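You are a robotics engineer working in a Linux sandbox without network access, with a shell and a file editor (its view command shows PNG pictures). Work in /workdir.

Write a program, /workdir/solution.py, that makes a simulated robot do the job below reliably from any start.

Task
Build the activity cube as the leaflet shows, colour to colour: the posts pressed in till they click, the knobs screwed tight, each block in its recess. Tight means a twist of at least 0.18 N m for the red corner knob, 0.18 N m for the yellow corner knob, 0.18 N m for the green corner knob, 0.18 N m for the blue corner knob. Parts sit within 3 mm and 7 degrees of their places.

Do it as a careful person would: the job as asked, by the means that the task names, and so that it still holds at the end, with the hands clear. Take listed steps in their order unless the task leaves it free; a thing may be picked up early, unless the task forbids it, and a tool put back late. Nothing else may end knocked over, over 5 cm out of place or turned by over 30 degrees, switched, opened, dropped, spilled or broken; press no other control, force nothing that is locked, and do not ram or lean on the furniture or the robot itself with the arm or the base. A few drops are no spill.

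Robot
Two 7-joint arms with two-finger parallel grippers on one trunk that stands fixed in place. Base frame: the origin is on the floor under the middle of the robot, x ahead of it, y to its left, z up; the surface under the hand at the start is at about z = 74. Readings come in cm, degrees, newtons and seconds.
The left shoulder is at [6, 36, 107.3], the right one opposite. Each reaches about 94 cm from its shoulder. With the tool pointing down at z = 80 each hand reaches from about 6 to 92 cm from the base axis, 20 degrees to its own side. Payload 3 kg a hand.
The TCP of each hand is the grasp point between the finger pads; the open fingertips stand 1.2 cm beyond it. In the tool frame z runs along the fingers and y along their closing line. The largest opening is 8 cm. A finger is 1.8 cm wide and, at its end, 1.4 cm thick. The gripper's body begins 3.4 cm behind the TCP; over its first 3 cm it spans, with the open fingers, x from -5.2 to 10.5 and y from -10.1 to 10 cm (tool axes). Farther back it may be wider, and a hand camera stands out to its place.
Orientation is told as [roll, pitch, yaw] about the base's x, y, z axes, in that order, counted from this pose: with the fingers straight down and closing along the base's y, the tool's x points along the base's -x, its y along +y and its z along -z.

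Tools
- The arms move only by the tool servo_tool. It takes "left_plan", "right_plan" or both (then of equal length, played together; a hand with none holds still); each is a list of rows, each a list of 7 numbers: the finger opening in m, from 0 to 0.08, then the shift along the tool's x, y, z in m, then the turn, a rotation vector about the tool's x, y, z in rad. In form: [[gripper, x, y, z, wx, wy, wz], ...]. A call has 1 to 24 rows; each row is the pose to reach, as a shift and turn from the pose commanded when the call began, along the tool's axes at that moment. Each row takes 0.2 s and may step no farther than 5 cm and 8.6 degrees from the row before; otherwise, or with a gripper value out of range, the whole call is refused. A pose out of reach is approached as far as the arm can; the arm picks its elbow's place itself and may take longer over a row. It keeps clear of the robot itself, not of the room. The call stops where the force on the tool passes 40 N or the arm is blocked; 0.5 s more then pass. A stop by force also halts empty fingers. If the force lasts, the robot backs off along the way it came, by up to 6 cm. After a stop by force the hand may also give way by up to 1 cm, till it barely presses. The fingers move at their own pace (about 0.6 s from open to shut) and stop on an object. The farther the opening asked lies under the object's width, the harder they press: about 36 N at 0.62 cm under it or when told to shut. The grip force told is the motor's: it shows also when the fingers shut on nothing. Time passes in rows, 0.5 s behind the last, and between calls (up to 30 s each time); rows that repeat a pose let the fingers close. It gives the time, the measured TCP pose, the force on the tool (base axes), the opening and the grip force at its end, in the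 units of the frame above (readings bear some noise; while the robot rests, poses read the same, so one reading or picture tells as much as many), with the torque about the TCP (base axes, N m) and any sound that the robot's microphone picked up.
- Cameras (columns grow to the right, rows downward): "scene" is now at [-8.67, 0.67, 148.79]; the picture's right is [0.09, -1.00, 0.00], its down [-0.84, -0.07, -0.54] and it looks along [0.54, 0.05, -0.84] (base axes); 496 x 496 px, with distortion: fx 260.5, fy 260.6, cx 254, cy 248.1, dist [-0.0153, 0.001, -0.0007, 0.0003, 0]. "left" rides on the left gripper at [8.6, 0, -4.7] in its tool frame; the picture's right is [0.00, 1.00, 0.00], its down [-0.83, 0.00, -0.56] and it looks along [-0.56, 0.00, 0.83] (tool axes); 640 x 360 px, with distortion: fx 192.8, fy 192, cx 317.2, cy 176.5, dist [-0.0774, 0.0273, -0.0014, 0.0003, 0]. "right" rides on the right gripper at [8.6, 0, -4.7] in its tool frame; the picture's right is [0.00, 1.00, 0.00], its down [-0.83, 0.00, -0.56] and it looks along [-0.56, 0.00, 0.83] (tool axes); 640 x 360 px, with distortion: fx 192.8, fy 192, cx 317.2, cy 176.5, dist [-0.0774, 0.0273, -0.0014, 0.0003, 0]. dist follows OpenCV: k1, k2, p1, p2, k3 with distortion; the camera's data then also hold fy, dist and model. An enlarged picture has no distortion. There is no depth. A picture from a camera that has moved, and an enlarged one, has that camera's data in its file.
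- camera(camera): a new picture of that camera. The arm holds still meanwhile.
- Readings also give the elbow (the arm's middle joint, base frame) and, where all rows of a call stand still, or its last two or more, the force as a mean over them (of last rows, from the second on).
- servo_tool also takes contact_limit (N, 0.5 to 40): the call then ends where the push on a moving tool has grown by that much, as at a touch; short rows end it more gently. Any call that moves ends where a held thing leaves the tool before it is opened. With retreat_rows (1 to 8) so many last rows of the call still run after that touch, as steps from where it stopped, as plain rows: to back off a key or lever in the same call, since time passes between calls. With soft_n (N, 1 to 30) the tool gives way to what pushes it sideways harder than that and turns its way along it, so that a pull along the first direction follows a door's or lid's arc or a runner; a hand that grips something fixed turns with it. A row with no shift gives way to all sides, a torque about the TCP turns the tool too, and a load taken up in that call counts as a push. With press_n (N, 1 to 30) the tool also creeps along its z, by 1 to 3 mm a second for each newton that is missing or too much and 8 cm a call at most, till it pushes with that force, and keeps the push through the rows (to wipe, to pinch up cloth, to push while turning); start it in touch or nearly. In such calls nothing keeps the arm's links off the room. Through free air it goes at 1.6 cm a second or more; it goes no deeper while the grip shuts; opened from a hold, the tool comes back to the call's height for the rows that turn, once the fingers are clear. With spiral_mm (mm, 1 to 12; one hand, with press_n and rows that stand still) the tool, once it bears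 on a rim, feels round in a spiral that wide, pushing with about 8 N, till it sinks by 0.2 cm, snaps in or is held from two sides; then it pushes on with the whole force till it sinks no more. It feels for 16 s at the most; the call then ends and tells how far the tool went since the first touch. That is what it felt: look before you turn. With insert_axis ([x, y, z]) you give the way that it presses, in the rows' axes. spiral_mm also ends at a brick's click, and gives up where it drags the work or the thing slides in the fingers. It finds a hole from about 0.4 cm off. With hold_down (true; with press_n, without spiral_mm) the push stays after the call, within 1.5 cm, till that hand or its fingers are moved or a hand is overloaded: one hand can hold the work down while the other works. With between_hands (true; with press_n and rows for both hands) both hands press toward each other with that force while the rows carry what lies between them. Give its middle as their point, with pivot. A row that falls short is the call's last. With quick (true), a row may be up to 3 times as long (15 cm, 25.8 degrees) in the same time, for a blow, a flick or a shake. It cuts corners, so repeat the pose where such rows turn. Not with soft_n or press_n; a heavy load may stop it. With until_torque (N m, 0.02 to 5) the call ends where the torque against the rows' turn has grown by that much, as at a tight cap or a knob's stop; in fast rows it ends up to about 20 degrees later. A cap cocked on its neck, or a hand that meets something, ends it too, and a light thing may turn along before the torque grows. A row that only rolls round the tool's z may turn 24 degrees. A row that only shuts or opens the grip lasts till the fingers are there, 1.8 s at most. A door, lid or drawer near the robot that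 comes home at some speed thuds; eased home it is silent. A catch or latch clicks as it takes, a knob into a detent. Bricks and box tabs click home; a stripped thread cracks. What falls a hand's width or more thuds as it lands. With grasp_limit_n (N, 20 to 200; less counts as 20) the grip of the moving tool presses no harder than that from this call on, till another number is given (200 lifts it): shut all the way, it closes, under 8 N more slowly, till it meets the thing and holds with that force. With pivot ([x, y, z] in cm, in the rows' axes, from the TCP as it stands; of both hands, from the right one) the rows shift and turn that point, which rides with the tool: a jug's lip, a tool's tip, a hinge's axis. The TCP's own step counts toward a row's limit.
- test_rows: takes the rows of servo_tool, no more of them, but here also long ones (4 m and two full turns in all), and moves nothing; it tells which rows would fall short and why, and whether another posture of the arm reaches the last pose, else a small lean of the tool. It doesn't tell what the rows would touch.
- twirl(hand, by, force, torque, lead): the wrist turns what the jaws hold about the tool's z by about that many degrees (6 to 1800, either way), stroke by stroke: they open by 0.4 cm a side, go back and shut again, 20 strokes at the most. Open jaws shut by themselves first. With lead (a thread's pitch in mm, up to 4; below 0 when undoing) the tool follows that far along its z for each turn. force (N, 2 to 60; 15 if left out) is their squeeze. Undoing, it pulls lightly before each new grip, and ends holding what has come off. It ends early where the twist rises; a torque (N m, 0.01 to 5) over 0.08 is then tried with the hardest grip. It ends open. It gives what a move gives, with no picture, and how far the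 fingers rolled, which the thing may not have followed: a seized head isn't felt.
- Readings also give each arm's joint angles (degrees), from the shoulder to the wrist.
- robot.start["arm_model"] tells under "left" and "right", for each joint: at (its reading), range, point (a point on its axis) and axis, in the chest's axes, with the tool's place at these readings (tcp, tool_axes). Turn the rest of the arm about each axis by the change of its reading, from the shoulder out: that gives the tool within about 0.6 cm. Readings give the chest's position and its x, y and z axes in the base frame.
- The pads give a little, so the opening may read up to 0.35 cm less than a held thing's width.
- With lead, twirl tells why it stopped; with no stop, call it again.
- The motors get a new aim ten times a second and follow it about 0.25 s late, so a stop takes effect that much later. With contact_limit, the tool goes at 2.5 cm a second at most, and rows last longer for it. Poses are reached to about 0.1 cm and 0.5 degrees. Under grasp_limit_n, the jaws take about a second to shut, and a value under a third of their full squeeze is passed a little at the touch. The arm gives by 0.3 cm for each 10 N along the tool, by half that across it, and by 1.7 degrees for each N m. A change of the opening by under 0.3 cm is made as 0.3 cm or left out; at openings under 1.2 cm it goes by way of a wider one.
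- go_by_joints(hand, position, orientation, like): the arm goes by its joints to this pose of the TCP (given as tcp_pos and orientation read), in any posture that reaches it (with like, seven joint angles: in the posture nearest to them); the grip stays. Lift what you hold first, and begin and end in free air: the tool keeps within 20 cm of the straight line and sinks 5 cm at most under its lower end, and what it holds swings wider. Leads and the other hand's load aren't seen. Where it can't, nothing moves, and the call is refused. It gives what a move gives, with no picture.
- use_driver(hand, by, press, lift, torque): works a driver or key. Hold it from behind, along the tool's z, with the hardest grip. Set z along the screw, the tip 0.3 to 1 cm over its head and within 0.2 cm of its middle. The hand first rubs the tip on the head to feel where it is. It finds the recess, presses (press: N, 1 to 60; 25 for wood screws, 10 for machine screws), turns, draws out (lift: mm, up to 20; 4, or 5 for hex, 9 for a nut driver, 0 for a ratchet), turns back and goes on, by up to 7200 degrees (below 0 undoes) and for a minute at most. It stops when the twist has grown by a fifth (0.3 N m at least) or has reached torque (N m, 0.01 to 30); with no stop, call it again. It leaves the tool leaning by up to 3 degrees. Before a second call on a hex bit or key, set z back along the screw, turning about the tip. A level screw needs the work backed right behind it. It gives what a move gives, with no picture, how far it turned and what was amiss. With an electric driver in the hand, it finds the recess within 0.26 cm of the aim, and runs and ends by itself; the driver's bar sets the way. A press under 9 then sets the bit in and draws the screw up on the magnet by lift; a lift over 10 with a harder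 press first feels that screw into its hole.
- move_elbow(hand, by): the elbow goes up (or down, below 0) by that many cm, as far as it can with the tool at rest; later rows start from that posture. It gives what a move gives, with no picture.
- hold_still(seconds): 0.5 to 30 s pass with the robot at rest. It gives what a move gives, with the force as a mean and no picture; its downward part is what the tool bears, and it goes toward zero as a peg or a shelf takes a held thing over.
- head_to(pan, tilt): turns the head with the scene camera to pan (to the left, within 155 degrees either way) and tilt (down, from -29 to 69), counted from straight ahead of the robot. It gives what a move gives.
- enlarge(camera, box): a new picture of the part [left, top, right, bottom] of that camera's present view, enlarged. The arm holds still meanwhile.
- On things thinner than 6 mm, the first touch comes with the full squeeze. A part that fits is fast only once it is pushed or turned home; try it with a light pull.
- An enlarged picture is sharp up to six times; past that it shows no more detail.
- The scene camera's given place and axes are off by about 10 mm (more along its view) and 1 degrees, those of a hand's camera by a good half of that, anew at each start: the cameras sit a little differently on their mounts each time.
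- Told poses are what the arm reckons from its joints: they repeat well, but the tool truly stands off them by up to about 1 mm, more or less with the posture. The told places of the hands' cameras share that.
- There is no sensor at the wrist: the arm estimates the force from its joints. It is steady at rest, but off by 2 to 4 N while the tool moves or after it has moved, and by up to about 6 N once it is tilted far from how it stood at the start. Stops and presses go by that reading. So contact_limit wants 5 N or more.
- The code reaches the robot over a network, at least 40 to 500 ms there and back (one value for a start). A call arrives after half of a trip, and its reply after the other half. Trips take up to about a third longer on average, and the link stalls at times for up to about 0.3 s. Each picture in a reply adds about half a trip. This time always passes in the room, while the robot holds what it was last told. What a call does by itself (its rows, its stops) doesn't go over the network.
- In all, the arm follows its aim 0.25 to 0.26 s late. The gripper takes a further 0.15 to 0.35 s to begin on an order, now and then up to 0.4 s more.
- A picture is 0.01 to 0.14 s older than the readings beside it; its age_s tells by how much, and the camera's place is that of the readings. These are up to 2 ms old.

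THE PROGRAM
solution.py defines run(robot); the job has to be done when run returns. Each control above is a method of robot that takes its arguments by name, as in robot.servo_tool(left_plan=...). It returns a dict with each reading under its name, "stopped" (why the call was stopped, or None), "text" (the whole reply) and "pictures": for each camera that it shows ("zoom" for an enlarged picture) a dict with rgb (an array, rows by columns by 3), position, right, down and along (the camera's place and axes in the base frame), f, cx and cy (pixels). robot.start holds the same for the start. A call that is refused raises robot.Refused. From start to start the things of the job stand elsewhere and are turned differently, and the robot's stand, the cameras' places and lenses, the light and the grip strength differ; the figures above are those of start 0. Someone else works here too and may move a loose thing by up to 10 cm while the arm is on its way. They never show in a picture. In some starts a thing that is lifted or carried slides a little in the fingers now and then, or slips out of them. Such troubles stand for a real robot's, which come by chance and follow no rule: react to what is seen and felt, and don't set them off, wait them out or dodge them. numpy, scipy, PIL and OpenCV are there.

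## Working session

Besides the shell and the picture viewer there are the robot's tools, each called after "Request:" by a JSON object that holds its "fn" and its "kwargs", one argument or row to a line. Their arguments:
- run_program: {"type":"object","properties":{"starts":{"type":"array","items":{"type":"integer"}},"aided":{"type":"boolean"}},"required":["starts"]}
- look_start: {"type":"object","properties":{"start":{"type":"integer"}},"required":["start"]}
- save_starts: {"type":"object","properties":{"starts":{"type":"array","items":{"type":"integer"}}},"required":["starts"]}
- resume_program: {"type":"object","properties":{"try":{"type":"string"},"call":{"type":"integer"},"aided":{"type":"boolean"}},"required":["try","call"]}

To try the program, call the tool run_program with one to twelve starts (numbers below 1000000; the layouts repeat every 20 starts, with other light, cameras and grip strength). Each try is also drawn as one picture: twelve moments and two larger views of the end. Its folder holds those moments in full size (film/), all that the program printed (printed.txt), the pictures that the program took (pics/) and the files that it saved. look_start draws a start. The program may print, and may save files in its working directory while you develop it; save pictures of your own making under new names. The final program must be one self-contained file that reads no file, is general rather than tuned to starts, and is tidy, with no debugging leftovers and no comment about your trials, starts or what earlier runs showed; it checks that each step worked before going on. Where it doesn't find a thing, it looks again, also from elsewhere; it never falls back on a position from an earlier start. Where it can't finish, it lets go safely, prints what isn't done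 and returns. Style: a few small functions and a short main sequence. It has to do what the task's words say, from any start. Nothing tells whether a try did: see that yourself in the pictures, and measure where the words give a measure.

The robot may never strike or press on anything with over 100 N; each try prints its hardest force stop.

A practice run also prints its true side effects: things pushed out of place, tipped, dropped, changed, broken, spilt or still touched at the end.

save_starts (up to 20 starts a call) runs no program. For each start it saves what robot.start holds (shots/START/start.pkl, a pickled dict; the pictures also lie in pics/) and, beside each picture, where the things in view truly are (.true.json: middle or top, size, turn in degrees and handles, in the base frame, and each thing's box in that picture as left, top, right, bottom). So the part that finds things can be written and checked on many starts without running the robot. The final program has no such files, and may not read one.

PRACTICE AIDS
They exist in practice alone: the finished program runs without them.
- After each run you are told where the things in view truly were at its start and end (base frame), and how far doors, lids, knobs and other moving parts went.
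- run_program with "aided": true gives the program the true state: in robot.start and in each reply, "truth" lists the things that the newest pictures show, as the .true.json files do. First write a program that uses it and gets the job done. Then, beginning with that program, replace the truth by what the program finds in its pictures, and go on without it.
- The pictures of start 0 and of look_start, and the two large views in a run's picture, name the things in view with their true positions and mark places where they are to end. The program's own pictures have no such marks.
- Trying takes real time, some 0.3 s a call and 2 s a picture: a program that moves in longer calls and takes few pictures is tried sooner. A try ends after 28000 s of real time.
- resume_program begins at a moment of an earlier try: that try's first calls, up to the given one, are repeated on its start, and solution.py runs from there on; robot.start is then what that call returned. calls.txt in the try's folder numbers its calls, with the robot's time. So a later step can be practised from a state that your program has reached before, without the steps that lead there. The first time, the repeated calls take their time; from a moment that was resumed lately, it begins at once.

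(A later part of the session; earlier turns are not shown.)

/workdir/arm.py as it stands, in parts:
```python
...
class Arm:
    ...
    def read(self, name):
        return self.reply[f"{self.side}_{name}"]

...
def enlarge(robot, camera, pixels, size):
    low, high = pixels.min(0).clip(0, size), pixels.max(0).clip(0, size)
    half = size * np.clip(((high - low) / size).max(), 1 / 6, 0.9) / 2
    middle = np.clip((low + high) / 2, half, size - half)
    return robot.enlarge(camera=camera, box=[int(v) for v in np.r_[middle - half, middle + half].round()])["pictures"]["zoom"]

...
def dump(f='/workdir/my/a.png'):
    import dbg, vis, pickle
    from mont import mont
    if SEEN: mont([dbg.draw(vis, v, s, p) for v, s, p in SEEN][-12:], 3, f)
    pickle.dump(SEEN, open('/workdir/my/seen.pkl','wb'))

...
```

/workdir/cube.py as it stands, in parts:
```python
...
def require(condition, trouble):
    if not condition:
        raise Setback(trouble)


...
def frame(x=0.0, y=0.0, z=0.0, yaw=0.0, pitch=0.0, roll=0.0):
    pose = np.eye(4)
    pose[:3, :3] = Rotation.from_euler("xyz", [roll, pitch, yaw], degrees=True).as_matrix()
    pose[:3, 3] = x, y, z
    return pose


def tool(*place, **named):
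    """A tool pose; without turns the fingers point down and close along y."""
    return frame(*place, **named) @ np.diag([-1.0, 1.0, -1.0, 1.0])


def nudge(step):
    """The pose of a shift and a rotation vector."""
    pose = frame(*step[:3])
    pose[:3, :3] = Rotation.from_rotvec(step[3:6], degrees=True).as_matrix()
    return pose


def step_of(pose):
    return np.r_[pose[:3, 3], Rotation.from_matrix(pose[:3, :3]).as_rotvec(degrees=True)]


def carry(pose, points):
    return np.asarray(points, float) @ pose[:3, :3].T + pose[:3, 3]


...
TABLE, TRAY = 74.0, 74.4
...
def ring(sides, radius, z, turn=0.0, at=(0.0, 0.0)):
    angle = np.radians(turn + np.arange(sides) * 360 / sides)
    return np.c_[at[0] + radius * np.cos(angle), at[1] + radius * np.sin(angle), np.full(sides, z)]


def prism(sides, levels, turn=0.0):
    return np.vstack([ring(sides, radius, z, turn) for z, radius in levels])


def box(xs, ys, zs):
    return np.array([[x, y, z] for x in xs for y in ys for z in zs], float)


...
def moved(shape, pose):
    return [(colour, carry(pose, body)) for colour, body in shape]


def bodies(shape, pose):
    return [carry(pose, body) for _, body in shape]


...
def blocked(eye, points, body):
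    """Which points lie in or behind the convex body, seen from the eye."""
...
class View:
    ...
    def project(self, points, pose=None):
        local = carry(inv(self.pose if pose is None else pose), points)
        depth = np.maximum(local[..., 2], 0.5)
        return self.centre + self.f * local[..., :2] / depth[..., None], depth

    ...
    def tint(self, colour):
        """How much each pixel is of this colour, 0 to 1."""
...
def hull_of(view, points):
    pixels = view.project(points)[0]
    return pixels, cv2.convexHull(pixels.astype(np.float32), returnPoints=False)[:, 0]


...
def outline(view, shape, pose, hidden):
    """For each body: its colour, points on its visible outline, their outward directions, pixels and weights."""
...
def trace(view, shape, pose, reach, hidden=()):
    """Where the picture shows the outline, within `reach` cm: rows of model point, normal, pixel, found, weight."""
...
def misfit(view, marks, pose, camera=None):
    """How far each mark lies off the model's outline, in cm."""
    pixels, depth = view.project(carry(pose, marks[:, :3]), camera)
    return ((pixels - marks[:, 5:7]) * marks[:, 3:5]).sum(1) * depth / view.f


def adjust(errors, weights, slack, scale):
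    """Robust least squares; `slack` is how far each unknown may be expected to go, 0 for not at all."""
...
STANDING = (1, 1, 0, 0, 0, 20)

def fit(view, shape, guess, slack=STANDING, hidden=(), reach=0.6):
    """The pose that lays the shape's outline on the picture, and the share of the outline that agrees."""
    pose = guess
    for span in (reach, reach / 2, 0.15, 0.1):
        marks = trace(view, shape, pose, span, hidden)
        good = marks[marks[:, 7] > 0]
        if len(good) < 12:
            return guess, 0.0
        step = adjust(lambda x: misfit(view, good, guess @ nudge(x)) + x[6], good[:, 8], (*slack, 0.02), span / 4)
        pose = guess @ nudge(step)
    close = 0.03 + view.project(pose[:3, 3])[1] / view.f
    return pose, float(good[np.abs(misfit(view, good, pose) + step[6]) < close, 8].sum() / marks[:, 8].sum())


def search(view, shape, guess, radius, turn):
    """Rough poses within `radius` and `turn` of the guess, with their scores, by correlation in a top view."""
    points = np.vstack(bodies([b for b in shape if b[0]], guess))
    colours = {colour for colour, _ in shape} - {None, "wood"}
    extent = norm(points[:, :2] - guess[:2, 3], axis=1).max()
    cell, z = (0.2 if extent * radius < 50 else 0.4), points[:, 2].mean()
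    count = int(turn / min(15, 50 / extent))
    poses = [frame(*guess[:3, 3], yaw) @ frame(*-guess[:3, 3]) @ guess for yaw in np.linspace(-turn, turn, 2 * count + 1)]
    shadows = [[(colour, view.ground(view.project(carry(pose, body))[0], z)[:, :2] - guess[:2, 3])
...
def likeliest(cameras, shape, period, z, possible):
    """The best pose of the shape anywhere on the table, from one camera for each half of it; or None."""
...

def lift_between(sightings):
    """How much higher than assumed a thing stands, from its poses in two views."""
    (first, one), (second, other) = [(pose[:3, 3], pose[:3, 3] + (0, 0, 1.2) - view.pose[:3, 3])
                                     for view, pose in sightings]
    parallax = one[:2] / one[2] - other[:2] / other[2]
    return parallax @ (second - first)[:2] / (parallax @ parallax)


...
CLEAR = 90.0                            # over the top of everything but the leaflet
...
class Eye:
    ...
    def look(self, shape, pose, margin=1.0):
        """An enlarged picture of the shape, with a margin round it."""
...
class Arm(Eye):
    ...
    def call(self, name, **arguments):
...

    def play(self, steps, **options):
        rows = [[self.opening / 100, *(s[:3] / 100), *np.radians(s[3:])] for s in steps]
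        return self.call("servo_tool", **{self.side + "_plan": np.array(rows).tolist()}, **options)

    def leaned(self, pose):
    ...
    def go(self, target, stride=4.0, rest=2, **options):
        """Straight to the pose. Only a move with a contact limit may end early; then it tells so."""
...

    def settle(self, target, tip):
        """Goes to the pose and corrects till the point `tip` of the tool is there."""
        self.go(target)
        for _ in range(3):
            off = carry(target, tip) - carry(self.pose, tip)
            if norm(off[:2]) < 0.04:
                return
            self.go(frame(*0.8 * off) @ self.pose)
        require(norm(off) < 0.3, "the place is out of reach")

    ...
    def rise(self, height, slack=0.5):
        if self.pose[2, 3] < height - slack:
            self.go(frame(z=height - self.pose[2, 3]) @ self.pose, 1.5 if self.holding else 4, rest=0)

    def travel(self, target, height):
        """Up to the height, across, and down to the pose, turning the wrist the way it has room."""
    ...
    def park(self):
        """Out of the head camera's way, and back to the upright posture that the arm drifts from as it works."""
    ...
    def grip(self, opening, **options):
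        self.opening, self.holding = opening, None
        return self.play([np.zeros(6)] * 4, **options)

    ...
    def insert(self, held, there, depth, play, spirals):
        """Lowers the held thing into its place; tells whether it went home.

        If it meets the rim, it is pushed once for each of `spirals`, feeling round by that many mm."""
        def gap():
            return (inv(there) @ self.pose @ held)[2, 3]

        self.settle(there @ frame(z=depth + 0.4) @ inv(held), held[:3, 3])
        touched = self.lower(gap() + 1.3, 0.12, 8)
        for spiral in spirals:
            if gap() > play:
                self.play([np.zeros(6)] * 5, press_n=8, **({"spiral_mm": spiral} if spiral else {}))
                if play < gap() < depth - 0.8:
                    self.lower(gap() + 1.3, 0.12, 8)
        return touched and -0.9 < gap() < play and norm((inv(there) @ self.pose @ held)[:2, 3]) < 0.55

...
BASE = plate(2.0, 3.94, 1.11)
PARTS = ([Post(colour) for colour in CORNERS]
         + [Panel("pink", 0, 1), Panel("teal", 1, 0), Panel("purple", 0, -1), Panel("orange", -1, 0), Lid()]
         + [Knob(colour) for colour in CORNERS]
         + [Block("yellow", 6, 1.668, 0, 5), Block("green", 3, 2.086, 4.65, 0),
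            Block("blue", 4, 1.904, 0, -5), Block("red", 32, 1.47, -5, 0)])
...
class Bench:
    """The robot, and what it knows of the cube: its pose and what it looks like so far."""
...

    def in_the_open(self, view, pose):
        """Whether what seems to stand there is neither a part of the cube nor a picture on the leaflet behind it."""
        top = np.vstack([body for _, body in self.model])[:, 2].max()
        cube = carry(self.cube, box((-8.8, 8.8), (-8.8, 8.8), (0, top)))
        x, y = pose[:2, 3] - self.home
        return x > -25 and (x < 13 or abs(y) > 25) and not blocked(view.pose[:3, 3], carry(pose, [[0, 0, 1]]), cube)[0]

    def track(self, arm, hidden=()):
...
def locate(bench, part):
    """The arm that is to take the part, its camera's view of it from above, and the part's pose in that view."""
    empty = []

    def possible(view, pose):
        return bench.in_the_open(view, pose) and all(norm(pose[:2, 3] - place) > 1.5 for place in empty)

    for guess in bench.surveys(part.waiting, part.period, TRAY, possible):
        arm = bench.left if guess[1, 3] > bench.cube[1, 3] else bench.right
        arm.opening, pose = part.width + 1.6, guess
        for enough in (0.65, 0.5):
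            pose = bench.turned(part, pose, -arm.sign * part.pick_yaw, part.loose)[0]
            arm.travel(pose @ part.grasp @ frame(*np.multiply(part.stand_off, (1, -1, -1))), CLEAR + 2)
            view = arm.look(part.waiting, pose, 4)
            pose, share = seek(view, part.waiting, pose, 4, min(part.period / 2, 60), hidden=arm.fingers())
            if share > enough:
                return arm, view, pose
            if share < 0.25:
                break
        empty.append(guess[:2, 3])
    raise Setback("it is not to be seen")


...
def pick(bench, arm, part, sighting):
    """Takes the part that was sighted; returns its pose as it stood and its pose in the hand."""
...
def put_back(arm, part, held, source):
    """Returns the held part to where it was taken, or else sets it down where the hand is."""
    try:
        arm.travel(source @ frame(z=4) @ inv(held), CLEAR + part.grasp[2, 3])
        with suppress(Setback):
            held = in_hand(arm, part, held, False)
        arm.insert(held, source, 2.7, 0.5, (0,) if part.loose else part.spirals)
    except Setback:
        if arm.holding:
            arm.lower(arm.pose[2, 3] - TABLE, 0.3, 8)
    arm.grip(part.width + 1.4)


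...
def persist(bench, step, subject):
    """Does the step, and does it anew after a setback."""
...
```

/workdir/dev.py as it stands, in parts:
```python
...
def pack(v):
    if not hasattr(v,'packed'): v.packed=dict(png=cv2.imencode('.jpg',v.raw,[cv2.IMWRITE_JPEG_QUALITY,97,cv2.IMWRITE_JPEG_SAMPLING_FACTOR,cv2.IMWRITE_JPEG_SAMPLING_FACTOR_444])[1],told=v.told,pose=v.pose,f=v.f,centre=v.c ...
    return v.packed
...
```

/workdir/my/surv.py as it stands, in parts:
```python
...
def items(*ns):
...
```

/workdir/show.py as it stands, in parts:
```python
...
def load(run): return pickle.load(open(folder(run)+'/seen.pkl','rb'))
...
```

```bash
cd /workdir
grep -n -A3 test_rows *.py | head -30; grep -h -i -E 'fall short|posture' runs/*/printed.txt | head -5; python - <<'P'
import json
d=json.load(open([f for f in __import__('glob').glob('/workdir/shots/1/**/*.true.json',recursive=True)][0]))
print(d[1] if isinstance(d,list) else {k:(v[1] if isinstance(v,list) else v) for k,v in d.items()})
P
cat exp.py | head -30; for d in runs/032_start5[0-9]; do python - $d <<'P'
import pickle,sys
S=pickle.load(open(sys.argv[1]+'/states.pkl','rb')); print(sys.argv[1],[(i,s['part'][:8],s['call']) for i,s in enumerate(S)][:9:2])
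P
done
```

```text
-62 {'stopped': None, 'text': 'left hand would fall short: row 1 (row 1: joint 4 at its end (1 is at the shoulder); short by 4.1 cm and 1.0 degrees; another posture of the arm reaches the last pose)', 'left hand would fall short': 'row 1 (row 1: joint 4 at its end (1 is at the shoulder); short by 4.1 cm and 1.0 degrees; another posture of the arm reaches the last pose)', 'truth': [{'name': 'cube base', 'centre': [44.6, 6.8, 75.0], 'size': [17.6, 17.6, 2.0], 'yaw': -90.0, 'tilt': 0, 'foot_top_z': [74.0, 76.0]}, {'name': 'orange sun panel', 'centre': [46.9, -17.8, 78.6], 'size': [12.2, 0.6, 8.4], 'yaw': -90.0, 'tilt': 0, 'foot_top_z': [74.4, 82.8]}, {'name': 'purple star panel', 'centre': [34.5, -17.8, 78.6], 'size': [12.2, 0.6, 8.4], 'yaw': -90.0, 'tilt': 0, 'foot_top_z': [74.4, 82.8]}, {'name': 'teal raindrop panel', 'centre': [53.1, -17.8, 78.6], 'size': [12.2, 0.6, 8.4], 'yaw': -90.0, 'tilt': 0, 'foot_top_z': [74.4, 82.8]}, {'name': 'pink heart panel', 'centre': [40.7, -17.8, 78.6], 'size': [12.2, 0.6, 8.4], 'yaw': -90.0, 'tilt': 0, 'foot_top_z': [74.4, 82.8]}, {'name': 'cube lid', 'centre': [47.2, 33.3, 76.4], 'size': [17.6, 17.6, 4.0], 'yaw': -92.0, 'tilt': 0, 'foot_top_z': [74.4, 78.4]}, {'name': 'red round block', 'centre': [33.2, 30.8, 75.9], 'size': [2.9, 2.9, 3.0], 'yaw': -92.0, 'tilt': 0, 'foot_top_z': [74.4, 77.4]}, {'name': 'blue square block', 'centre': [33.5, 42.4, 75.9], 'size': [2.7, 2.7, 3.0], 'yaw': -92.0, 'tilt': 0, 'foot_top_z': [74.4, 77.4]}, {'name': 'green triangle block', 'centre': [33.1, 37.1, 75.9], 'size': [3.2, 3.6, 3.0], 'yaw': -62.0, 'tilt': 0, 'foot_top_z': [74.4, 77.4]}, {'name': 'yellow hexagon block', 'centre': [33.0, 25.0, 75.9], 'size': [2.9, 3.3, 3.0], 'yaw': -92.0, 'tilt': 0, 'foot_top_z': [74.4, 77.4]}, {'name':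 'red corner post', 'centre': [40.7, -28.3, 80.4], 'size': [2.2, 2.2, 12.1], 'yaw': -90.0, 'tilt': 0, 'foot_top_z': [74.4, 86.5]}, {'name': 'red corner knob', 'centre': [46.9, -34.1, 75.4], 'size': [2.7, 2.7, 2.0], 'yaw': -135.0, 'tilt': 0, 'foot_top_z': [74.4, 76.4]}, {'name': 'yellow corner post', 'centre': [53.1, -28.3, 80.4], 'size': [2.2, 2.2, 12.1], 'yaw': -90.0, 'tilt': 0, 'foot_top_z': [74.4, 86.5]}, {'name': 'yellow corner knob', 'centre': [34.5, -34.1, 75.4], 'size': [2.7, 2.7, 2.0], 'yaw': -135.0, 'tilt': 0, 'foot_top_z': [74.4, 76.4]}, {'name': 'green corner post', 'centre': [34.5, -28.3, 80.4], 'size': [2.2, 2.2, 12.1], 'yaw': -90.0, 'tilt': 0, 'foot_top_z': [74.4, 86.5]}, {'name': 'green corner knob', 'centre': [53.1, -34.1, 75.4], 'size': [2.7, 2.7, 2.0], 'yaw': -135.0, 'tilt': 0, 'foot_top_z': [74.4, 76.4]}]}
-2 {'stopped': None, 'text': 'left hand would fall short: row 1 (row 1: joint 4 at its end (1 is at the shoulder); short by 4.1 cm and 18.0 degrees; another posture of the arm reaches the last pose)', 'left hand would fall short': 'row 1 (row 1: joint 4 at its end (1 is at the shoulder); short by 4.1 cm and 18.0 degrees; another posture of the arm reaches the last pose)', 'truth': [{'name': 'cube base', 'centre': [44.6, 6.8, 75.0], 'size': [17.6, 17.6, 2.0], 'yaw': -90.0, 'tilt': 0, 'foot_top_z': [74.0, 76.0]}, {'name': 'orange sun panel', 'centre': [46.9, -17.8, 78.6], 'size': [12.2, 0.6, 8.4], 'yaw': -90.0, 'tilt': 0, 'foot_top_z': [74.4, 82.8]}, {'name': 'purple star panel', 'centre': [34.5, -17.8, 78.6], 'size': [12.2, 0.6, 8.4], 'yaw': -90.0, 'tilt': 0, 'foot_top_z': [74.4, 82.8]}, {'name': 'teal raindrop panel', 'centre': [53.1, -17.8, 78.6], 'size': [12.2, 0.6, 8.4], 'yaw': -90.0, 'tilt': 0, 'foot_top_z': [74.4, 82.8]}, {'name': 'pink heart panel',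 'centre': [40.7, -17.8, 78.6], 'size': [12.2, 0.6, 8.4], 'yaw': -90.0, 'tilt': 0, 'foot_top_z': [74.4, 82.8]}, {'name': 'cube lid', 'centre': [47.2, 33.3, 76.4], 'size': [17.6, 17.6, 4.0], 'yaw': -92.0, 'tilt': 0, 'foot_top_z': [74.4, 78.4]}, {'name': 'red round block', 'centre': [33.2, 30.8, 75.9], 'size': [2.9, 2.9, 3.0], 'yaw': -92.0, 'tilt': 0, 'foot_top_z': [74.4, 77.4]}, {'name': 'blue square block', 'centre': [33.5, 42.4, 75.9], 'size': [2.7, 2.7, 3.0], 'yaw': -92.0, 'tilt': 0, 'foot_top_z': [74.4, 77.4]}, {'name': 'green triangle block', 'centre': [33.1, 37.1, 75.9], 'size': [3.2, 3.6, 3.0], 'yaw': -62.0, 'tilt': 0, 'foot_top_z': [74.4, 77.4]}, {'name': 'yellow hexagon block', 'centre': [33.0, 25.0, 75.9], 'size': [2.9, 3.3, 3.0], 'yaw': -92.0, 'tilt': 0, 'foot_top_z': [74.4, 77.4]}, {'name': 'red corner post', 'centre': [40.7, -28.3, 80.4], 'size': [2.2, 2.2, 12.1], 'yaw': -90.0, 'tilt': 0, 'foot_top_z': [74.4, 86.5]}, {'name': 'red corner knob', 'centre': [46.9, -34.1, 75.4], 'size': [2.7, 2.7, 2.0], 'yaw': -135.0, 'tilt': 0, 'foot_top_z': [74.4, 76.4]}, {'name': 'yellow corner post', 'centre': [53.1, -28.3, 80.4], 'size': [2.2, 2.2, 12.1], 'yaw': -90.0, 'tilt': 0, 'foot_top_z': [74.4, 86.5]}, {'name': 'yellow corner knob', 'centre': [34.5, -34.1, 75.4], 'size': [2.7, 2.7, 2.0], 'yaw': -135.0, 'tilt': 0, 'foot_top_z': [74.4, 76.4]}, {'name': 'green corner post', 'centre': [34.5, -28.3, 80.4], 'size': [2.2, 2.2, 12.1], 'yaw': -90.0, 'tilt': 0, 'foot_top_z': [74.4, 86.5]}, {'name': 'green corner knob', 'centre': [53.1, -34.1, 75.4], 'size': [2.7, 2.7, 2.0], 'yaw': -135.0, 'tilt': 0, 'foot_top_z': [74.4, 76.4]}]}
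-122 {'stopped': None, 'text': 'left hand would fall short: row 1 (row 1: joint 4 at its end (1 is at the shoulder); short by 4.0 cm and 18.0 degrees; another posture of the arm reaches the last pose)', 'left hand would fall short': 'row 1 (row 1: joint 4 at its end (1 is at the shoulder); short by 4.0 cm and 18.0 degrees; another posture of the arm reaches the last pose)', 'truth': [{'name': 'cube base', 'centre': [44.6, 6.8, 75.0], 'size': [17.6, 17.6, 2.0], 'yaw': -90.0, 'tilt': 0, 'foot_top_z': [74.0, 76.0]}, {'name': 'orange sun panel', 'centre': [46.9, -17.8, 78.6], 'size': [12.2, 0.6, 8.4], 'yaw': -90.0, 'tilt': 0, 'foot_top_z': [74.4, 82.8]}, {'name': 'purple star panel', 'centre': [34.5, -17.8, 78.6], 'size': [12.2, 0.6, 8.4], 'yaw': -90.0, 'tilt': 0, 'foot_top_z': [74.4, 82.8]}, {'name': 'teal raindrop panel', 'centre': [53.1, -17.8, 78.6], 'size': [12.2, 0.6, 8.4], 'yaw': -90.0, 'tilt': 0, 'foot_top_z': [74.4, 82.8]}, {'name': 'pink heart panel', 'centre': [40.7, -17.8, 78.6], 'size': [12.2, 0.6, 8.4], 'yaw': -90.0, 'tilt': 0, 'foot_top_z': [74.4, 82.8]}, {'name': 'cube lid', 'centre': [47.2, 33.3, 76.4], 'size': [17.6, 17.6, 4.0], 'yaw': -92.0, 'tilt': 0, 'foot_top_z': [74.4, 78.4]}, {'name': 'red round block', 'centre': [33.2, 30.8, 75.9], 'size': [2.9, 2.9, 3.0], 'yaw': -92.0, 'tilt': 0, 'foot_top_z': [74.4, 77.4]}, {'name': 'blue square block', 'centre': [33.5, 42.4, 75.9], 'size': [2.7, 2.7, 3.0], 'yaw': -92.0, 'tilt': 0, 'foot_top_z': [74.4, 77.4]}, {'name': 'green triangle block', 'centre': [33.1, 37.1, 75.9], 'size': [3.2, 3.6, 3.0], 'yaw': -62.0, 'tilt': 0, 'foot_top_z': [74.4, 77.4]}, {'name': 'yellow hexagon block', 'centre': [33.0, 25.0, 75.9], 'size': [2.9, 3.3, 3.0], 'yaw': -92.0, 'tilt': 0, 'foot_top_z': [74.4, 77.4]}, {'name': 'red corner post',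 'centre': [40.7, -28.3, 80.4], 'size': [2.2, 2.2, 12.1], 'yaw': -90.0, 'tilt': 0, 'foot_top_z': [74.4, 86.5]}, {'name': 'red corner knob', 'centre': [46.9, -34.1, 75.4], 'size': [2.7, 2.7, 2.0], 'yaw': -135.0, 'tilt': 0, 'foot_top_z': [74.4, 76.4]}, {'name': 'yellow corner post', 'centre': [53.1, -28.3, 80.4], 'size': [2.2, 2.2, 12.1], 'yaw': -90.0, 'tilt': 0, 'foot_top_z': [74.4, 86.5]}, {'name': 'yellow corner knob', 'centre': [34.5, -34.1, 75.4], 'size': [2.7, 2.7, 2.0], 'yaw': -135.0, 'tilt': 0, 'foot_top_z': [74.4, 76.4]}, {'name': 'green corner post', 'centre': [34.5, -28.3, 80.4], 'size': [2.2, 2.2, 12.1], 'yaw': -90.0, 'tilt': 0, 'foot_top_z': [74.4, 86.5]}, {'name': 'green corner knob', 'centre': [53.1, -34.1, 75.4], 'size': [2.7, 2.7, 2.0], 'yaw': -135.0, 'tilt': 0, 'foot_top_z': [74.4, 76.4]}]}
-182 {'stopped': None, 'text': "left hand would fall short: row 1 (row 1: the arm would meet the robot's body; short by 3.8 cm and 36.0 degrees; another posture of the arm reaches the last pose)", 'left hand would fall short': "row 1 (row 1: the arm would meet the robot's body; short by 3.8 cm and 36.0 degrees; another posture of the arm reaches the last pose)", 'truth': [{'name': 'cube base', 'centre': [44.6, 6.8, 75.0], 'size': [17.6, 17.6, 2.0], 'yaw': -90.0, 'tilt': 0, 'foot_top_z': [74.0, 76.0]}, {'name': 'orange sun panel', 'centre': [46.9, -17.8, 78.6], 'size': [12.2, 0.6, 8.4], 'yaw': -90.0, 'tilt': 0, 'foot_top_z': [74.4, 82.8]}, {'name': 'purple star panel', 'centre': [34.5, -17.8, 78.6], 'size': [12.2, 0.6, 8.4], 'yaw': -90.0, 'tilt': 0, 'foot_top_z': [74.4, 82.8]}, {'name': 'teal raindrop panel', 'centre': [53.1, -17.8, 78.6], 'size': [12.2, 0.6, 8.4], 'yaw': -90.0, 'tilt': 0, 'foot_top_z': [74.4, 82.8]}, {'name': 'pink heart panel', 'centre': [40.7, -17.8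, 78.6], 'size': [12.2, 0.6, 8.4], 'yaw': -90.0, 'tilt': 0, 'foot_top_z': [74.4, 82.8]}, {'name': 'cube lid', 'centre': [47.2, 33.3, 76.4], 'size': [17.6, 17.6, 4.0], 'yaw': -92.0, 'tilt': 0, 'foot_top_z': [74.4, 78.4]}, {'name': 'red round block', 'centre': [33.2, 30.8, 75.9], 'size': [2.9, 2.9, 3.0], 'yaw': -92.0, 'tilt': 0, 'foot_top_z': [74.4, 77.4]}, {'name': 'blue square block', 'centre': [33.5, 42.4, 75.9], 'size': [2.7, 2.7, 3.0], 'yaw': -92.0, 'tilt': 0, 'foot_top_z': [74.4, 77.4]}, {'name': 'green triangle block', 'centre': [33.1, 37.1, 75.9], 'size': [3.2, 3.6, 3.0], 'yaw': -62.0, 'tilt': 0, 'foot_top_z': [74.4, 77.4]}, {'name': 'yellow hexagon block', 'centre': [33.0, 25.0, 75.9], 'size': [2.9, 3.3, 3.0], 'yaw': -92.0, 'tilt': 0, 'foot_top_z': [74.4, 77.4]}, {'name': 'red corner post', 'centre': [40.7, -28.3, 80.4], 'size': [2.2, 2.2, 12.1], 'yaw': -90.0, 'tilt': 0, 'foot_top_z': [74.4, 86.5]}, {'name': 'red corner knob', 'centre': [46.9, -34.1, 75.4], 'size': [2.7, 2.7, 2.0], 'yaw': -135.0, 'tilt': 0, 'foot_top_z': [74.4, 76.4]}, {'name': 'yellow corner post', 'centre': [53.1, -28.3, 80.4], 'size': [2.2, 2.2, 12.1], 'yaw': -90.0, 'tilt': 0, 'foot_top_z': [74.4, 86.5]}, {'name': 'yellow corner knob', 'centre': [34.5, -34.1, 75.4], 'size': [2.7, 2.7, 2.0], 'yaw': -135.0, 'tilt': 0, 'foot_top_z': [74.4, 76.4]}, {'name': 'green corner post', 'centre': [34.5, -28.3, 80.4], 'size': [2.2, 2.2, 12.1], 'yaw': -90.0, 'tilt': 0, 'foot_top_z': [74.4, 86.5]}, {'name': 'green corner knob', 'centre': [53.1, -34.1, 75.4], 'size': [2.7, 2.7, 2.0], 'yaw': -135.0, 'tilt': 0, 'foot_top_z': [74.4, 76.4]}]}
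58 {'stopped': None, 'text': "left hand would fall short: row 1 (row 1: the arm would meet the robot's body; short by 3.8 cm and 33.0 degrees; another posture of the arm reaches the last pose)", 'left hand would fall short': "row 1 (row 1: the arm would meet the robot's body; short by 3.8 cm and 33.0 degrees; another posture of the arm reaches the last pose)", 'truth': [{'name': 'cube base', 'centre': [44.6, 6.8, 75.0], 'size': [17.6, 17.6, 2.0], 'yaw': -90.0, 'tilt': 0, 'foot_top_z': [74.0, 76.0]}, {'name': 'orange sun panel', 'centre': [46.9, -17.8, 78.6], 'size': [12.2, 0.6, 8.4], 'yaw': -90.0, 'tilt': 0, 'foot_top_z': [74.4, 82.8]}, {'name': 'purple star panel', 'centre': [34.5, -17.8, 78.6], 'size': [12.2, 0.6, 8.4], 'yaw': -90.0, 'tilt': 0, 'foot_top_z': [74.4, 82.8]}, {'name': 'teal raindrop panel', 'centre': [53.1, -17.8, 78.6], 'size': [12.2, 0.6, 8.4], 'yaw': -90.0, 'tilt': 0, 'foot_top_z': [74.4, 82.8]}, {'name': 'pink heart panel', 'centre': [40.7, -17.8, 78.6], 'size': [12.2, 0.6, 8.4], 'yaw': -90.0, 'tilt': 0, 'foot_top_z': [74.4, 82.8]}, {'name': 'cube lid', 'centre': [47.2, 33.3, 76.4], 'size': [17.6, 17.6, 4.0], 'yaw': -92.0, 'tilt': 0, 'foot_top_z': [74.4, 78.4]}, {'name': 'red round block', 'centre': [33.2, 30.8, 75.9], 'size': [2.9, 2.9, 3.0], 'yaw': -92.0, 'tilt': 0, 'foot_top_z': [74.4, 77.4]}, {'name': 'blue square block', 'centre': [33.5, 42.4, 75.9], 'size': [2.7, 2.7, 3.0], 'yaw': -92.0, 'tilt': 0, 'foot_top_z': [74.4, 77.4]}, {'name': 'green triangle block', 'centre': [33.1, 37.1, 75.9], 'size': [3.2, 3.6, 3.0], 'yaw': -62.0, 'tilt': 0, 'foot_top_z': [74.4, 77.4]}, {'name': 'yellow hexagon block', 'centre': [33.0, 25.0, 75.9], 'size': [2.9, 3.3, 3.0], 'yaw': -92.0, 'tilt': 0, 'foot_top_z': [74.4, 77.4]}, {'name': 'red corner post', 'centre': [40.7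, -28.3, 80.4], 'size': [2.2, 2.2, 12.1], 'yaw': -90.0, 'tilt': 0, 'foot_top_z': [74.4, 86.5]}, {'name': 'red corner knob', 'centre': [46.9, -34.1, 75.4], 'size': [2.7, 2.7, 2.0], 'yaw': -135.0, 'tilt': 0, 'foot_top_z': [74.4, 76.4]}, {'name': 'yellow corner post', 'centre': [53.1, -28.3, 80.4], 'size': [2.2, 2.2, 12.1], 'yaw': -90.0, 'tilt': 0, 'foot_top_z': [74.4, 86.5]}, {'name': 'yellow corner knob', 'centre': [34.5, -34.1, 75.4], 'size': [2.7, 2.7, 2.0], 'yaw': -135.0, 'tilt': 0, 'foot_top_z': [74.4, 76.4]}, {'name': 'green corner post', 'centre': [34.5, -28.3, 80.4], 'size': [2.2, 2.2, 12.1], 'yaw': -90.0, 'tilt': 0, 'foot_top_z': [74.4, 86.5]}, {'name': 'green corner knob', 'centre': [53.1, -34.1, 75.4], 'size': [2.7, 2.7, 2.0], 'yaw': -135.0, 'tilt': 0, 'foot_top_z': [74.4, 76.4]}]}
{'time_s': 0.0, 'things': {'name': 'orange sun panel', 'centre': [56.8, -20.9, 78.6], 'size': [12.2, 0.6, 8.4], 'yaw': -90.0, 'tilt': 0, 'foot_top_z': [74.4, 82.8], 'box': [287, 221, 317, 235]}}
import sys; sys.path.insert(0,'/workdir')
import numpy as np, cube as C, dev, pickle
from cube import *
def main(robot):
    robot.start['pictures']={s:robot.camera(camera=s)['pictures'][s] for s in ('left','right')}
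    a=Arm(robot,'right')
    def T(n='orange'):
        t=[t for t in robot.enlarge(camera='scene',box=[250,130,430,310])['truth']+robot.camera(camera='right')['truth'] if n in t['name']]
        print(n,t and (t[0]['centre'],t[0]['yaw'],t[0]['tilt'],t[0]['foot_top_z']),'w',a.width,a.reply['right_gripper_force'],a.pose[:3,3].round(1)); return t and t[0]
    for limit in (200,20):
        t=T(); 
        if abs(t['tilt']-90)>3: break
        P=frame(*t['centre'],t['yaw']+90)
        hand=P@tool(4.2-1.3,6.1-1.3,0.3,45)
        a.opening=7; a.travel(frame(z=3)@hand,90); a.go(hand,.5,contact_limit=10); T()
        a.grip(0,grasp_limit_n=limit); a.grip(0); T()
        print(a.play([step_of(frame(z=-.5*k)) for k in range(1,9)])); T()
        a.call('hold_still',seconds=5); T()
        a.play([step_of(frame(z=.5*k)) for k in range(1,9)]); a.grip(7); a.rise(92)
def run(robot): main(robot)
runs/032_start50 [(0, 'blue pos', 56), (2, 'yellow p', 109), (4, 'pink pan', 163), (6, 'purple p', 235), (8, 'lid', 315)]
runs/032_start51 [(0, 'blue pos', 63), (2, 'yellow p', 115), (4, 'pink pan', 171), (6, 'teal pan', 265), (8, 'orange p', 340)]
runs/032_start52 [(0, 'blue pos', 55), (2, 'yellow p', 113), (4, 'pink pan', 175), (6, 'purple p', 250), (8, 'lid', 319)]
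runs/032_start53 [(0, 'blue pos', 63), (2, 'yellow p', 116), (4, 'pink pan', 175), (6, 'purple p', 244), (8, 'lid', 309)]
runs/032_start54 [(0, 'blue pos', 56), (2, 'yellow p', 118), (4, 'pink pan', 176), (6, 'purple p', 247), (8, 'lid', 315)]
runs/032_start55 [(0, 'blue pos', 63), (2, 'yellow p', 123), (4, 'pink pan', 187), (6, 'purple p', 280), (8, 'orange p', 366)]
runs/032_start56 [(0, 'blue pos', 56), (2, 'yellow p', 112), (4, 'pink pan', 165), (6, 'purple p', 240), (8, 'lid', 318)]
runs/032_start57 [(0, 'blue pos', 63), (2, 'yellow p', 117), (4, 'pink pan', 177), (6, 'purple p', 249), (8, 'lid', 314)]
runs/032_start58 [(0, 'blue pos', 55), (2, 'yellow p', 111), (4, 'pink pan', 162), (6, 'purple p', 230), (8, 'lid', 295)]
runs/032_start59 [(0, 'blue pos', 55), (2, 'yellow p', 107), (4, 'pink pan', 160), (6, 'purple p', 232), (8, 'lid', 299)]
```

```bash
cd /workdir; python - <<'P'
s=open('cube.py').read()
def rep(a,b,n=1):
    global s
    assert s.count(a)>=1,a
    s=s.replace(a,b,n)
a=s.index('def fit(view'); b=s.index('def search(')
s=s[:a]+'''def fit(view, shape, guess, slack=STANDING, hidden=(), reach=0.6):
    """The pose that lays the shape's outline on the view, or on a list of them, and the share of it that agrees."""
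    pose, views = guess, view if isinstance(view, list) else [view]

    def errors(step):
        return np.concatenate([misfit(v, marks, guess @ nudge(step)) for v, marks in zip(views, good)]) + step[6]

    for span in (reach, reach / 2, 0.15, 0.1):
        traced = [trace(v, shape, pose, span, hidden) for v in views]
        good = [marks[marks[:, 7] > 0] for marks in traced]
        weights = np.vstack(good)[:, 8]
        if len(weights) < 12:
            return guess, 0.0
        step = adjust(errors, weights, (*slack, 0.02), span / 4)
        pose = guess @ nudge(step)
    close = 0.03 + views[0].project(pose[:3, 3])[1] / views[0].f
    return pose, float(weights[np.abs(errors(step)) < close].sum() / np.vstack(traced)[:, 8].sum())


'''+s[b:]
rep('''def lift_between(''','''def patches(view, colour, known):
    """The outlines of the patches of this colour that are no body of the known shape, the largest first."""
    mask = np.uint8(view.tint(colour) > 0.3)
    for tone, body in known:
        if tone == colour:
            pixels, order = hull_of(view, (body[:, None] + box(*[(-0.3, 0.3)] * 3)).reshape(-1, 3))
            cv2.fillConvexPoly(mask, np.int32(pixels[order]), 0)
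    mask = cv2.morphologyEx(mask, cv2.MORPH_OPEN, np.ones((3, 3)))
    outlines = cv2.findContours(mask, cv2.RETR_EXTERNAL, cv2.CHAIN_APPROX_NONE)[0]
    return [points[:, 0] for points in sorted(outlines, key=cv2.contourArea, reverse=True)]


def tumbled(sightings, points, spot):
    """Rough poses, turned any way, in which these points fill the patch of each view; the best first."""
    around, middle = ring(16, 1, 0)[:, :2].T, frame(*points.mean(0))
    extents = [(view, (patch @ around).max(0)) for view, patch in sightings]
    points = carry(inv(middle), points)

    def errors(step):
        placed = carry(nudge(step), points)
        over = np.concatenate([((v.project(placed)[0] @ around).max(0) - seen) * 20 / v.f for v, seen in extents])
        return np.where(over > 0, over / 2, over)

    tries = [least_squares(errors, [*spot, *turn], x_scale=[1] * 3 + [20] * 3, loss="soft_l1", f_scale=0.2, max_nfev=25)
             for turn in Rotation.random(24, 0).as_rotvec(degrees=True)]
    return [nudge(found.x) @ inv(middle) for found in sorted(tries, key=lambda found: found.cost)]


def lift_between(''')
# insert in world terms
rep('''            return (inv(there) @ self.pose @ held)[2, 3]

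        self.settle(there @ frame(z=depth + 0.4) @ inv(held), held[:3, 3])''','''            return (self.pose @ held - there)[2, 3]

        self.settle(frame(z=depth + 0.4) @ there @ inv(held), held[:3, 3])''')
rep('''                self.play([np.zeros(6)] * 5, press_n=8, **({"spiral_mm": spiral} if spiral else {}))''','''                self.play([np.zeros(6)] * 5, press_n=8, insert_axis=(-self.pose[2, :3]).tolist(),
                          **({"spiral_mm": spiral} if spiral else {}))''')
rep('''norm((inv(there) @ self.pose @ held)[:2, 3]) < 0.55''','''norm((self.pose @ held - there)[:2, 3]) < 0.55''')
rep('''    def settle(self, target, tip):''','''    def reaches(self, poses):
        """Whether the arm could go through these poses from where it is."""
        steps = [step_of(inv(self.pose) @ pose) for pose in poses]
        reply = self.robot.test_rows(**{self.side + "_plan": self.rows(steps)})
        return self.side + " hand would fall short" not in reply

    def settle(self, target, tip):''')
rep('''    def play(self, steps, **options):
        rows = [[self.opening / 100, *(s[:3] / 100), *np.radians(s[3:])] for s in steps]
        return self.call("servo_tool", **{self.side + "_plan": np.array(rows).tolist()}, **options)
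''','''    def rows(self, steps):
        return np.array([[self.opening / 100, *(s[:3] / 100), *np.radians(s[3:])] for s in steps]).tolist()

    def play(self, steps, **options):
        return self.call("servo_tool", **{self.side + "_plan": self.rows(steps)}, **options)
''')
rep('''        arm.travel(source @ frame(z=4) @ inv(held), CLEAR + part.grasp[2, 3])''','''        arm.travel(frame(z=4) @ source @ inv(held), CLEAR + part.grasp[2, 3])''')
rep('''(0,) if part.loose else part.spirals)''','''(0,) if part.loose else (3, 4))''')
open('cube.py','w').write(s)
P
cat > rec.py <<'P'
"""recovery under development; to be merged into cube.py"""
from cube import *
import cube as C

HIGH = 103.0
GRIPPER = np.vstack([box(np.linspace(-3.2, 3.2, 5), np.linspace(-10.1, 10.1, 15), (-3.4, -6.5, -9.5)),
                     box(np.linspace(-5.2, 10.5, 11), range(-4, 5, 2), (-3.4, -6.5, -9.5)),
                     prism(16, [(-z, 6) for z in range(12, 28, 2)])])


class Clutter:
    """What else stands on the table: the cube, the leaflet behind it and the parts that still wait."""

    def __init__(self, bench, others):
        self.shape = moved(bench.built, bench.cube)
        for part in others:
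            pose = C.likeliest([bench.head] * 2, part.waiting, part.period, TRAY, bench.in_the_open)
            self.shape += [] if pose is None else moved(part.shape, pose)
        leaflet = [box((14.5 + k, 35 - k), (-25, 21), (0, 3 * k + 3)) + (*bench.home, TABLE) for k in range(10)]
        self.heights = np.full((800, 800), TABLE, np.float32)
        for body in sorted(leaflet + bodies(self.shape, frame()), key=lambda body: body[:, 2].max()):
            cv2.fillConvexPoly(self.heights, cv2.convexHull(self.cells(body)), float(body[:, 2].max()))
        self.widened = cv2.dilate(self.heights, np.ones((7, 7))).clip(TRAY)
        self.heights = cv2.dilate(self.heights, np.ones((3, 3)))

    @staticmethod
    def cells(points):
        return np.int32(4 * (points[:, :2] + (50, 100))).clip(0, 799)

    def room(self, hand, opening):
        """How high the gripper's body stands over all that in this pose; below 0 if it or a finger is in the way."""
        inner = opening / 2
        fingers = carry(hand, box((-.9, 0, .9), np.outer((-1, 1), (inner, inner + .7, inner + 1.4)).ravel(), (1.2, 0, -1.2, -2.4)))
        body = carry(hand, GRIPPER)
        if (fingers[:, 2] < self.heights[(*self.cells(fingers).T[::-1],)] + 0.3).any():
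            return -1
        return (body[:, 2] - self.widened[(*self.cells(body).T[::-1],)]).min()


def colour_of(part):
    return part.shape[0][0]


def glimpses(bench, part, clutter):
    """Places on the table where something of the part's colour lies."""
    found = []
    for side in (1, -1):
        view = bench.head.look([(None, box((26, 84), (0, 52 * side), (TABLE, TABLE + 10)))], frame(), 4)
        for patch in patches(view, colour_of(part), clutter.shape):
            ground = view.ground(patch, TRAY + 3)
            if bench.on_table(ground.mean(0)):
                found.append((cv2.contourArea(np.float32(ground[:, :2])), ground.mean(0)))
    return [spot for area, spot in sorted(found, key=lambda f: -f[0])[:3] if area > 1]


def examine(bench, arm, part, clutter, spot):
    """Looks at the spot from three sides; returns the views, and the part's pose and the share of its outline."""
    sightings, colour, arm.opening = [], colour_of(part), 8.0
    for turn in (120, 0, -120):
        hand = tool(*spot[:2], CLEAR + 3, arm.easy_yaw + turn) @ frame(3)
        with suppress(Setback):
            arm.travel(frame(min(0, bench.home[0] + 9 - hand[0, 3])) @ hand, CLEAR + 3)
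            view = arm.look([(None, box(*[(-4, 4)] * 3))], frame(*spot), 5 - 4 * part.loose)
            sightings += [(view, patch) for patch in patches(view, colour, clutter.shape)
                          if norm(view.ground(patch, spot[2]).mean(0) - spot) < 7][:1]
    require(len(sightings) > 1, "it is not to be seen")
    return sightings


def pose_of(sightings, part, clutter, spot):
    colour = colour_of(part)
    views, points = [view for view, _ in sightings], np.vstack([body for tone, body in part.shape if tone == colour])
    hidden = bodies(clutter.shape, frame())
    return max((C.fit(views, part.shape, rough, (1, 1, 1, 10, 10, 10), hidden)
                for rough in tumbled(sightings, points, spot)[:6]), key=lambda found: found[1])
P
python - <<'P'
s=open('/workdir/cube.py').read()
def rep(a,b,n=1):
    global s
    assert s.count(a)>=1,a
    s=s.replace(a,b,n)
rep('''        x, y = pose[:2, 3] - self.home
        return x > -25 and (x < 13 or abs(y) > 25) and not blocked(view.pose[:3, 3], carry(pose, [[0, 0, 1]]), cube)[0]
''','''        return self.on_table(pose[:3, 3]) and not blocked(view.pose[:3, 3], carry(pose, [[0, 0, 1]]), cube)[0]
''')
rep('''    def in_the_open(self, view, pose):
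        """Whether what seems to stand there is neither a part of the cube nor a picture on the leaflet behind it."""
''','''    def on_table(self, spot):
        """Whether what seems to be there is neither on the floor nor a picture on the leaflet behind the cube."""
        x, y = spot[:2] - self.home
        return x > -25 and (x < 13 or abs(y) > 25)

    def in_the_open(self, view, pose):
        """Whether it is on the table, and no part of the cube."""
''')
open('/workdir/cube.py','w').write(s)
P
cat > drop2.py <<'P'
"""data for the finder: drop parts, look at them"""
import sys,pickle; sys.path.insert(0,'/workdir')
import numpy as np, cube as C, dev, rec
from cube import *
def truth(b,p):
    colour,kind=p.name.split()
    r=b.right.robot.enlarge(camera='scene',box=[130,130,430,430])
    t=[t for t in r['truth'] if colour in t['name'] and kind in t['name']]
    return t[0] if t else None
def drop(b,p,rng,far=False):
    arm,*s=C.locate(b,p); source,held=C.pick(b,arm,p,s)
    arm.rise(arm.pose[2,3]+(14 if far else rng.uniform(5,12)))
    d=np.zeros(2)
    if far: d=(b.cube[:2,3]-source[:2,3])*rng.uniform(.2,.7)
    d=d+rng.normal(0,.35,2)
    arm.go(frame(*d)@arm.pose@frame(pitch=rng.normal(0,2),roll=rng.normal(0,1.5)))
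    foot=np.r_[(arm.pose@held)[:2,3],TRAY]
    arm.grip(p.width+.6); arm.park()
    return arm,source,foot
def main(robot):
    b=Bench(robot); b.built=BASE
    persist(b,b.calibrate,b.right); persist(b,b.calibrate,b.left)
    rng=np.random.default_rng(int(abs(robot.start['right_tcp_pos'][0]*1000+robot.start['left_tcp_pos'][1]*77)))
    out=[]
    try:
      for p in (PARTS[1+rng.integers(3)],PARTS[4+rng.integers(4)],PARTS[13+rng.integers(4)],PARTS[10+rng.integers(3)]):
        try:
            arm,source,foot=drop(b,p,rng,rng.random()<.3 and not p.loose)
            t=truth(b,p); print(p.name,t and (t['centre'],t['yaw'],t['tilt'],t['foot_top_z']))
            others=[q for q in PARTS if q is not p and q.shape[0][0]==p.shape[0][0] and not isinstance(q,Lid)]+([q for q in PARTS[4:8] if q is not p] if not p.loose else [])
            cl=rec.Clutter(b,others); spots=rec.glimpses(b,p,cl)
            e=dict(part=p.name,truth=t,shape=cl.shape,spots=spots,foot=foot,source=source,home=b.home,cube=b.cube); out.append(e)
            if spots:
                s=rec.examine(b,arm,p,cl,spots[0]); e['views']=[dev.pack(v) for v,_ in s]
                pose,share=rec.pose_of(s,p,cl,spots[0]); e['pose']=pose
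                print('  spot',spots[0].round(1),len(spots),len(s),'foot',pose[:3,3].round(1),'axis',pose[:3,2].round(2),round(share,2))
        except Setback as x: print(p.name,x); [a.grip(8) for a in b.arms]
    finally: pickle.dump(out,open('fallen.pkl','wb'))
def run(robot): dev.run(robot,main)
P
printf "import sys; sys.path.insert(0,'/workdir')\nfrom drop2 import run\n" > solution.py; python -c "import drop2"
```

```text
(no output)
```

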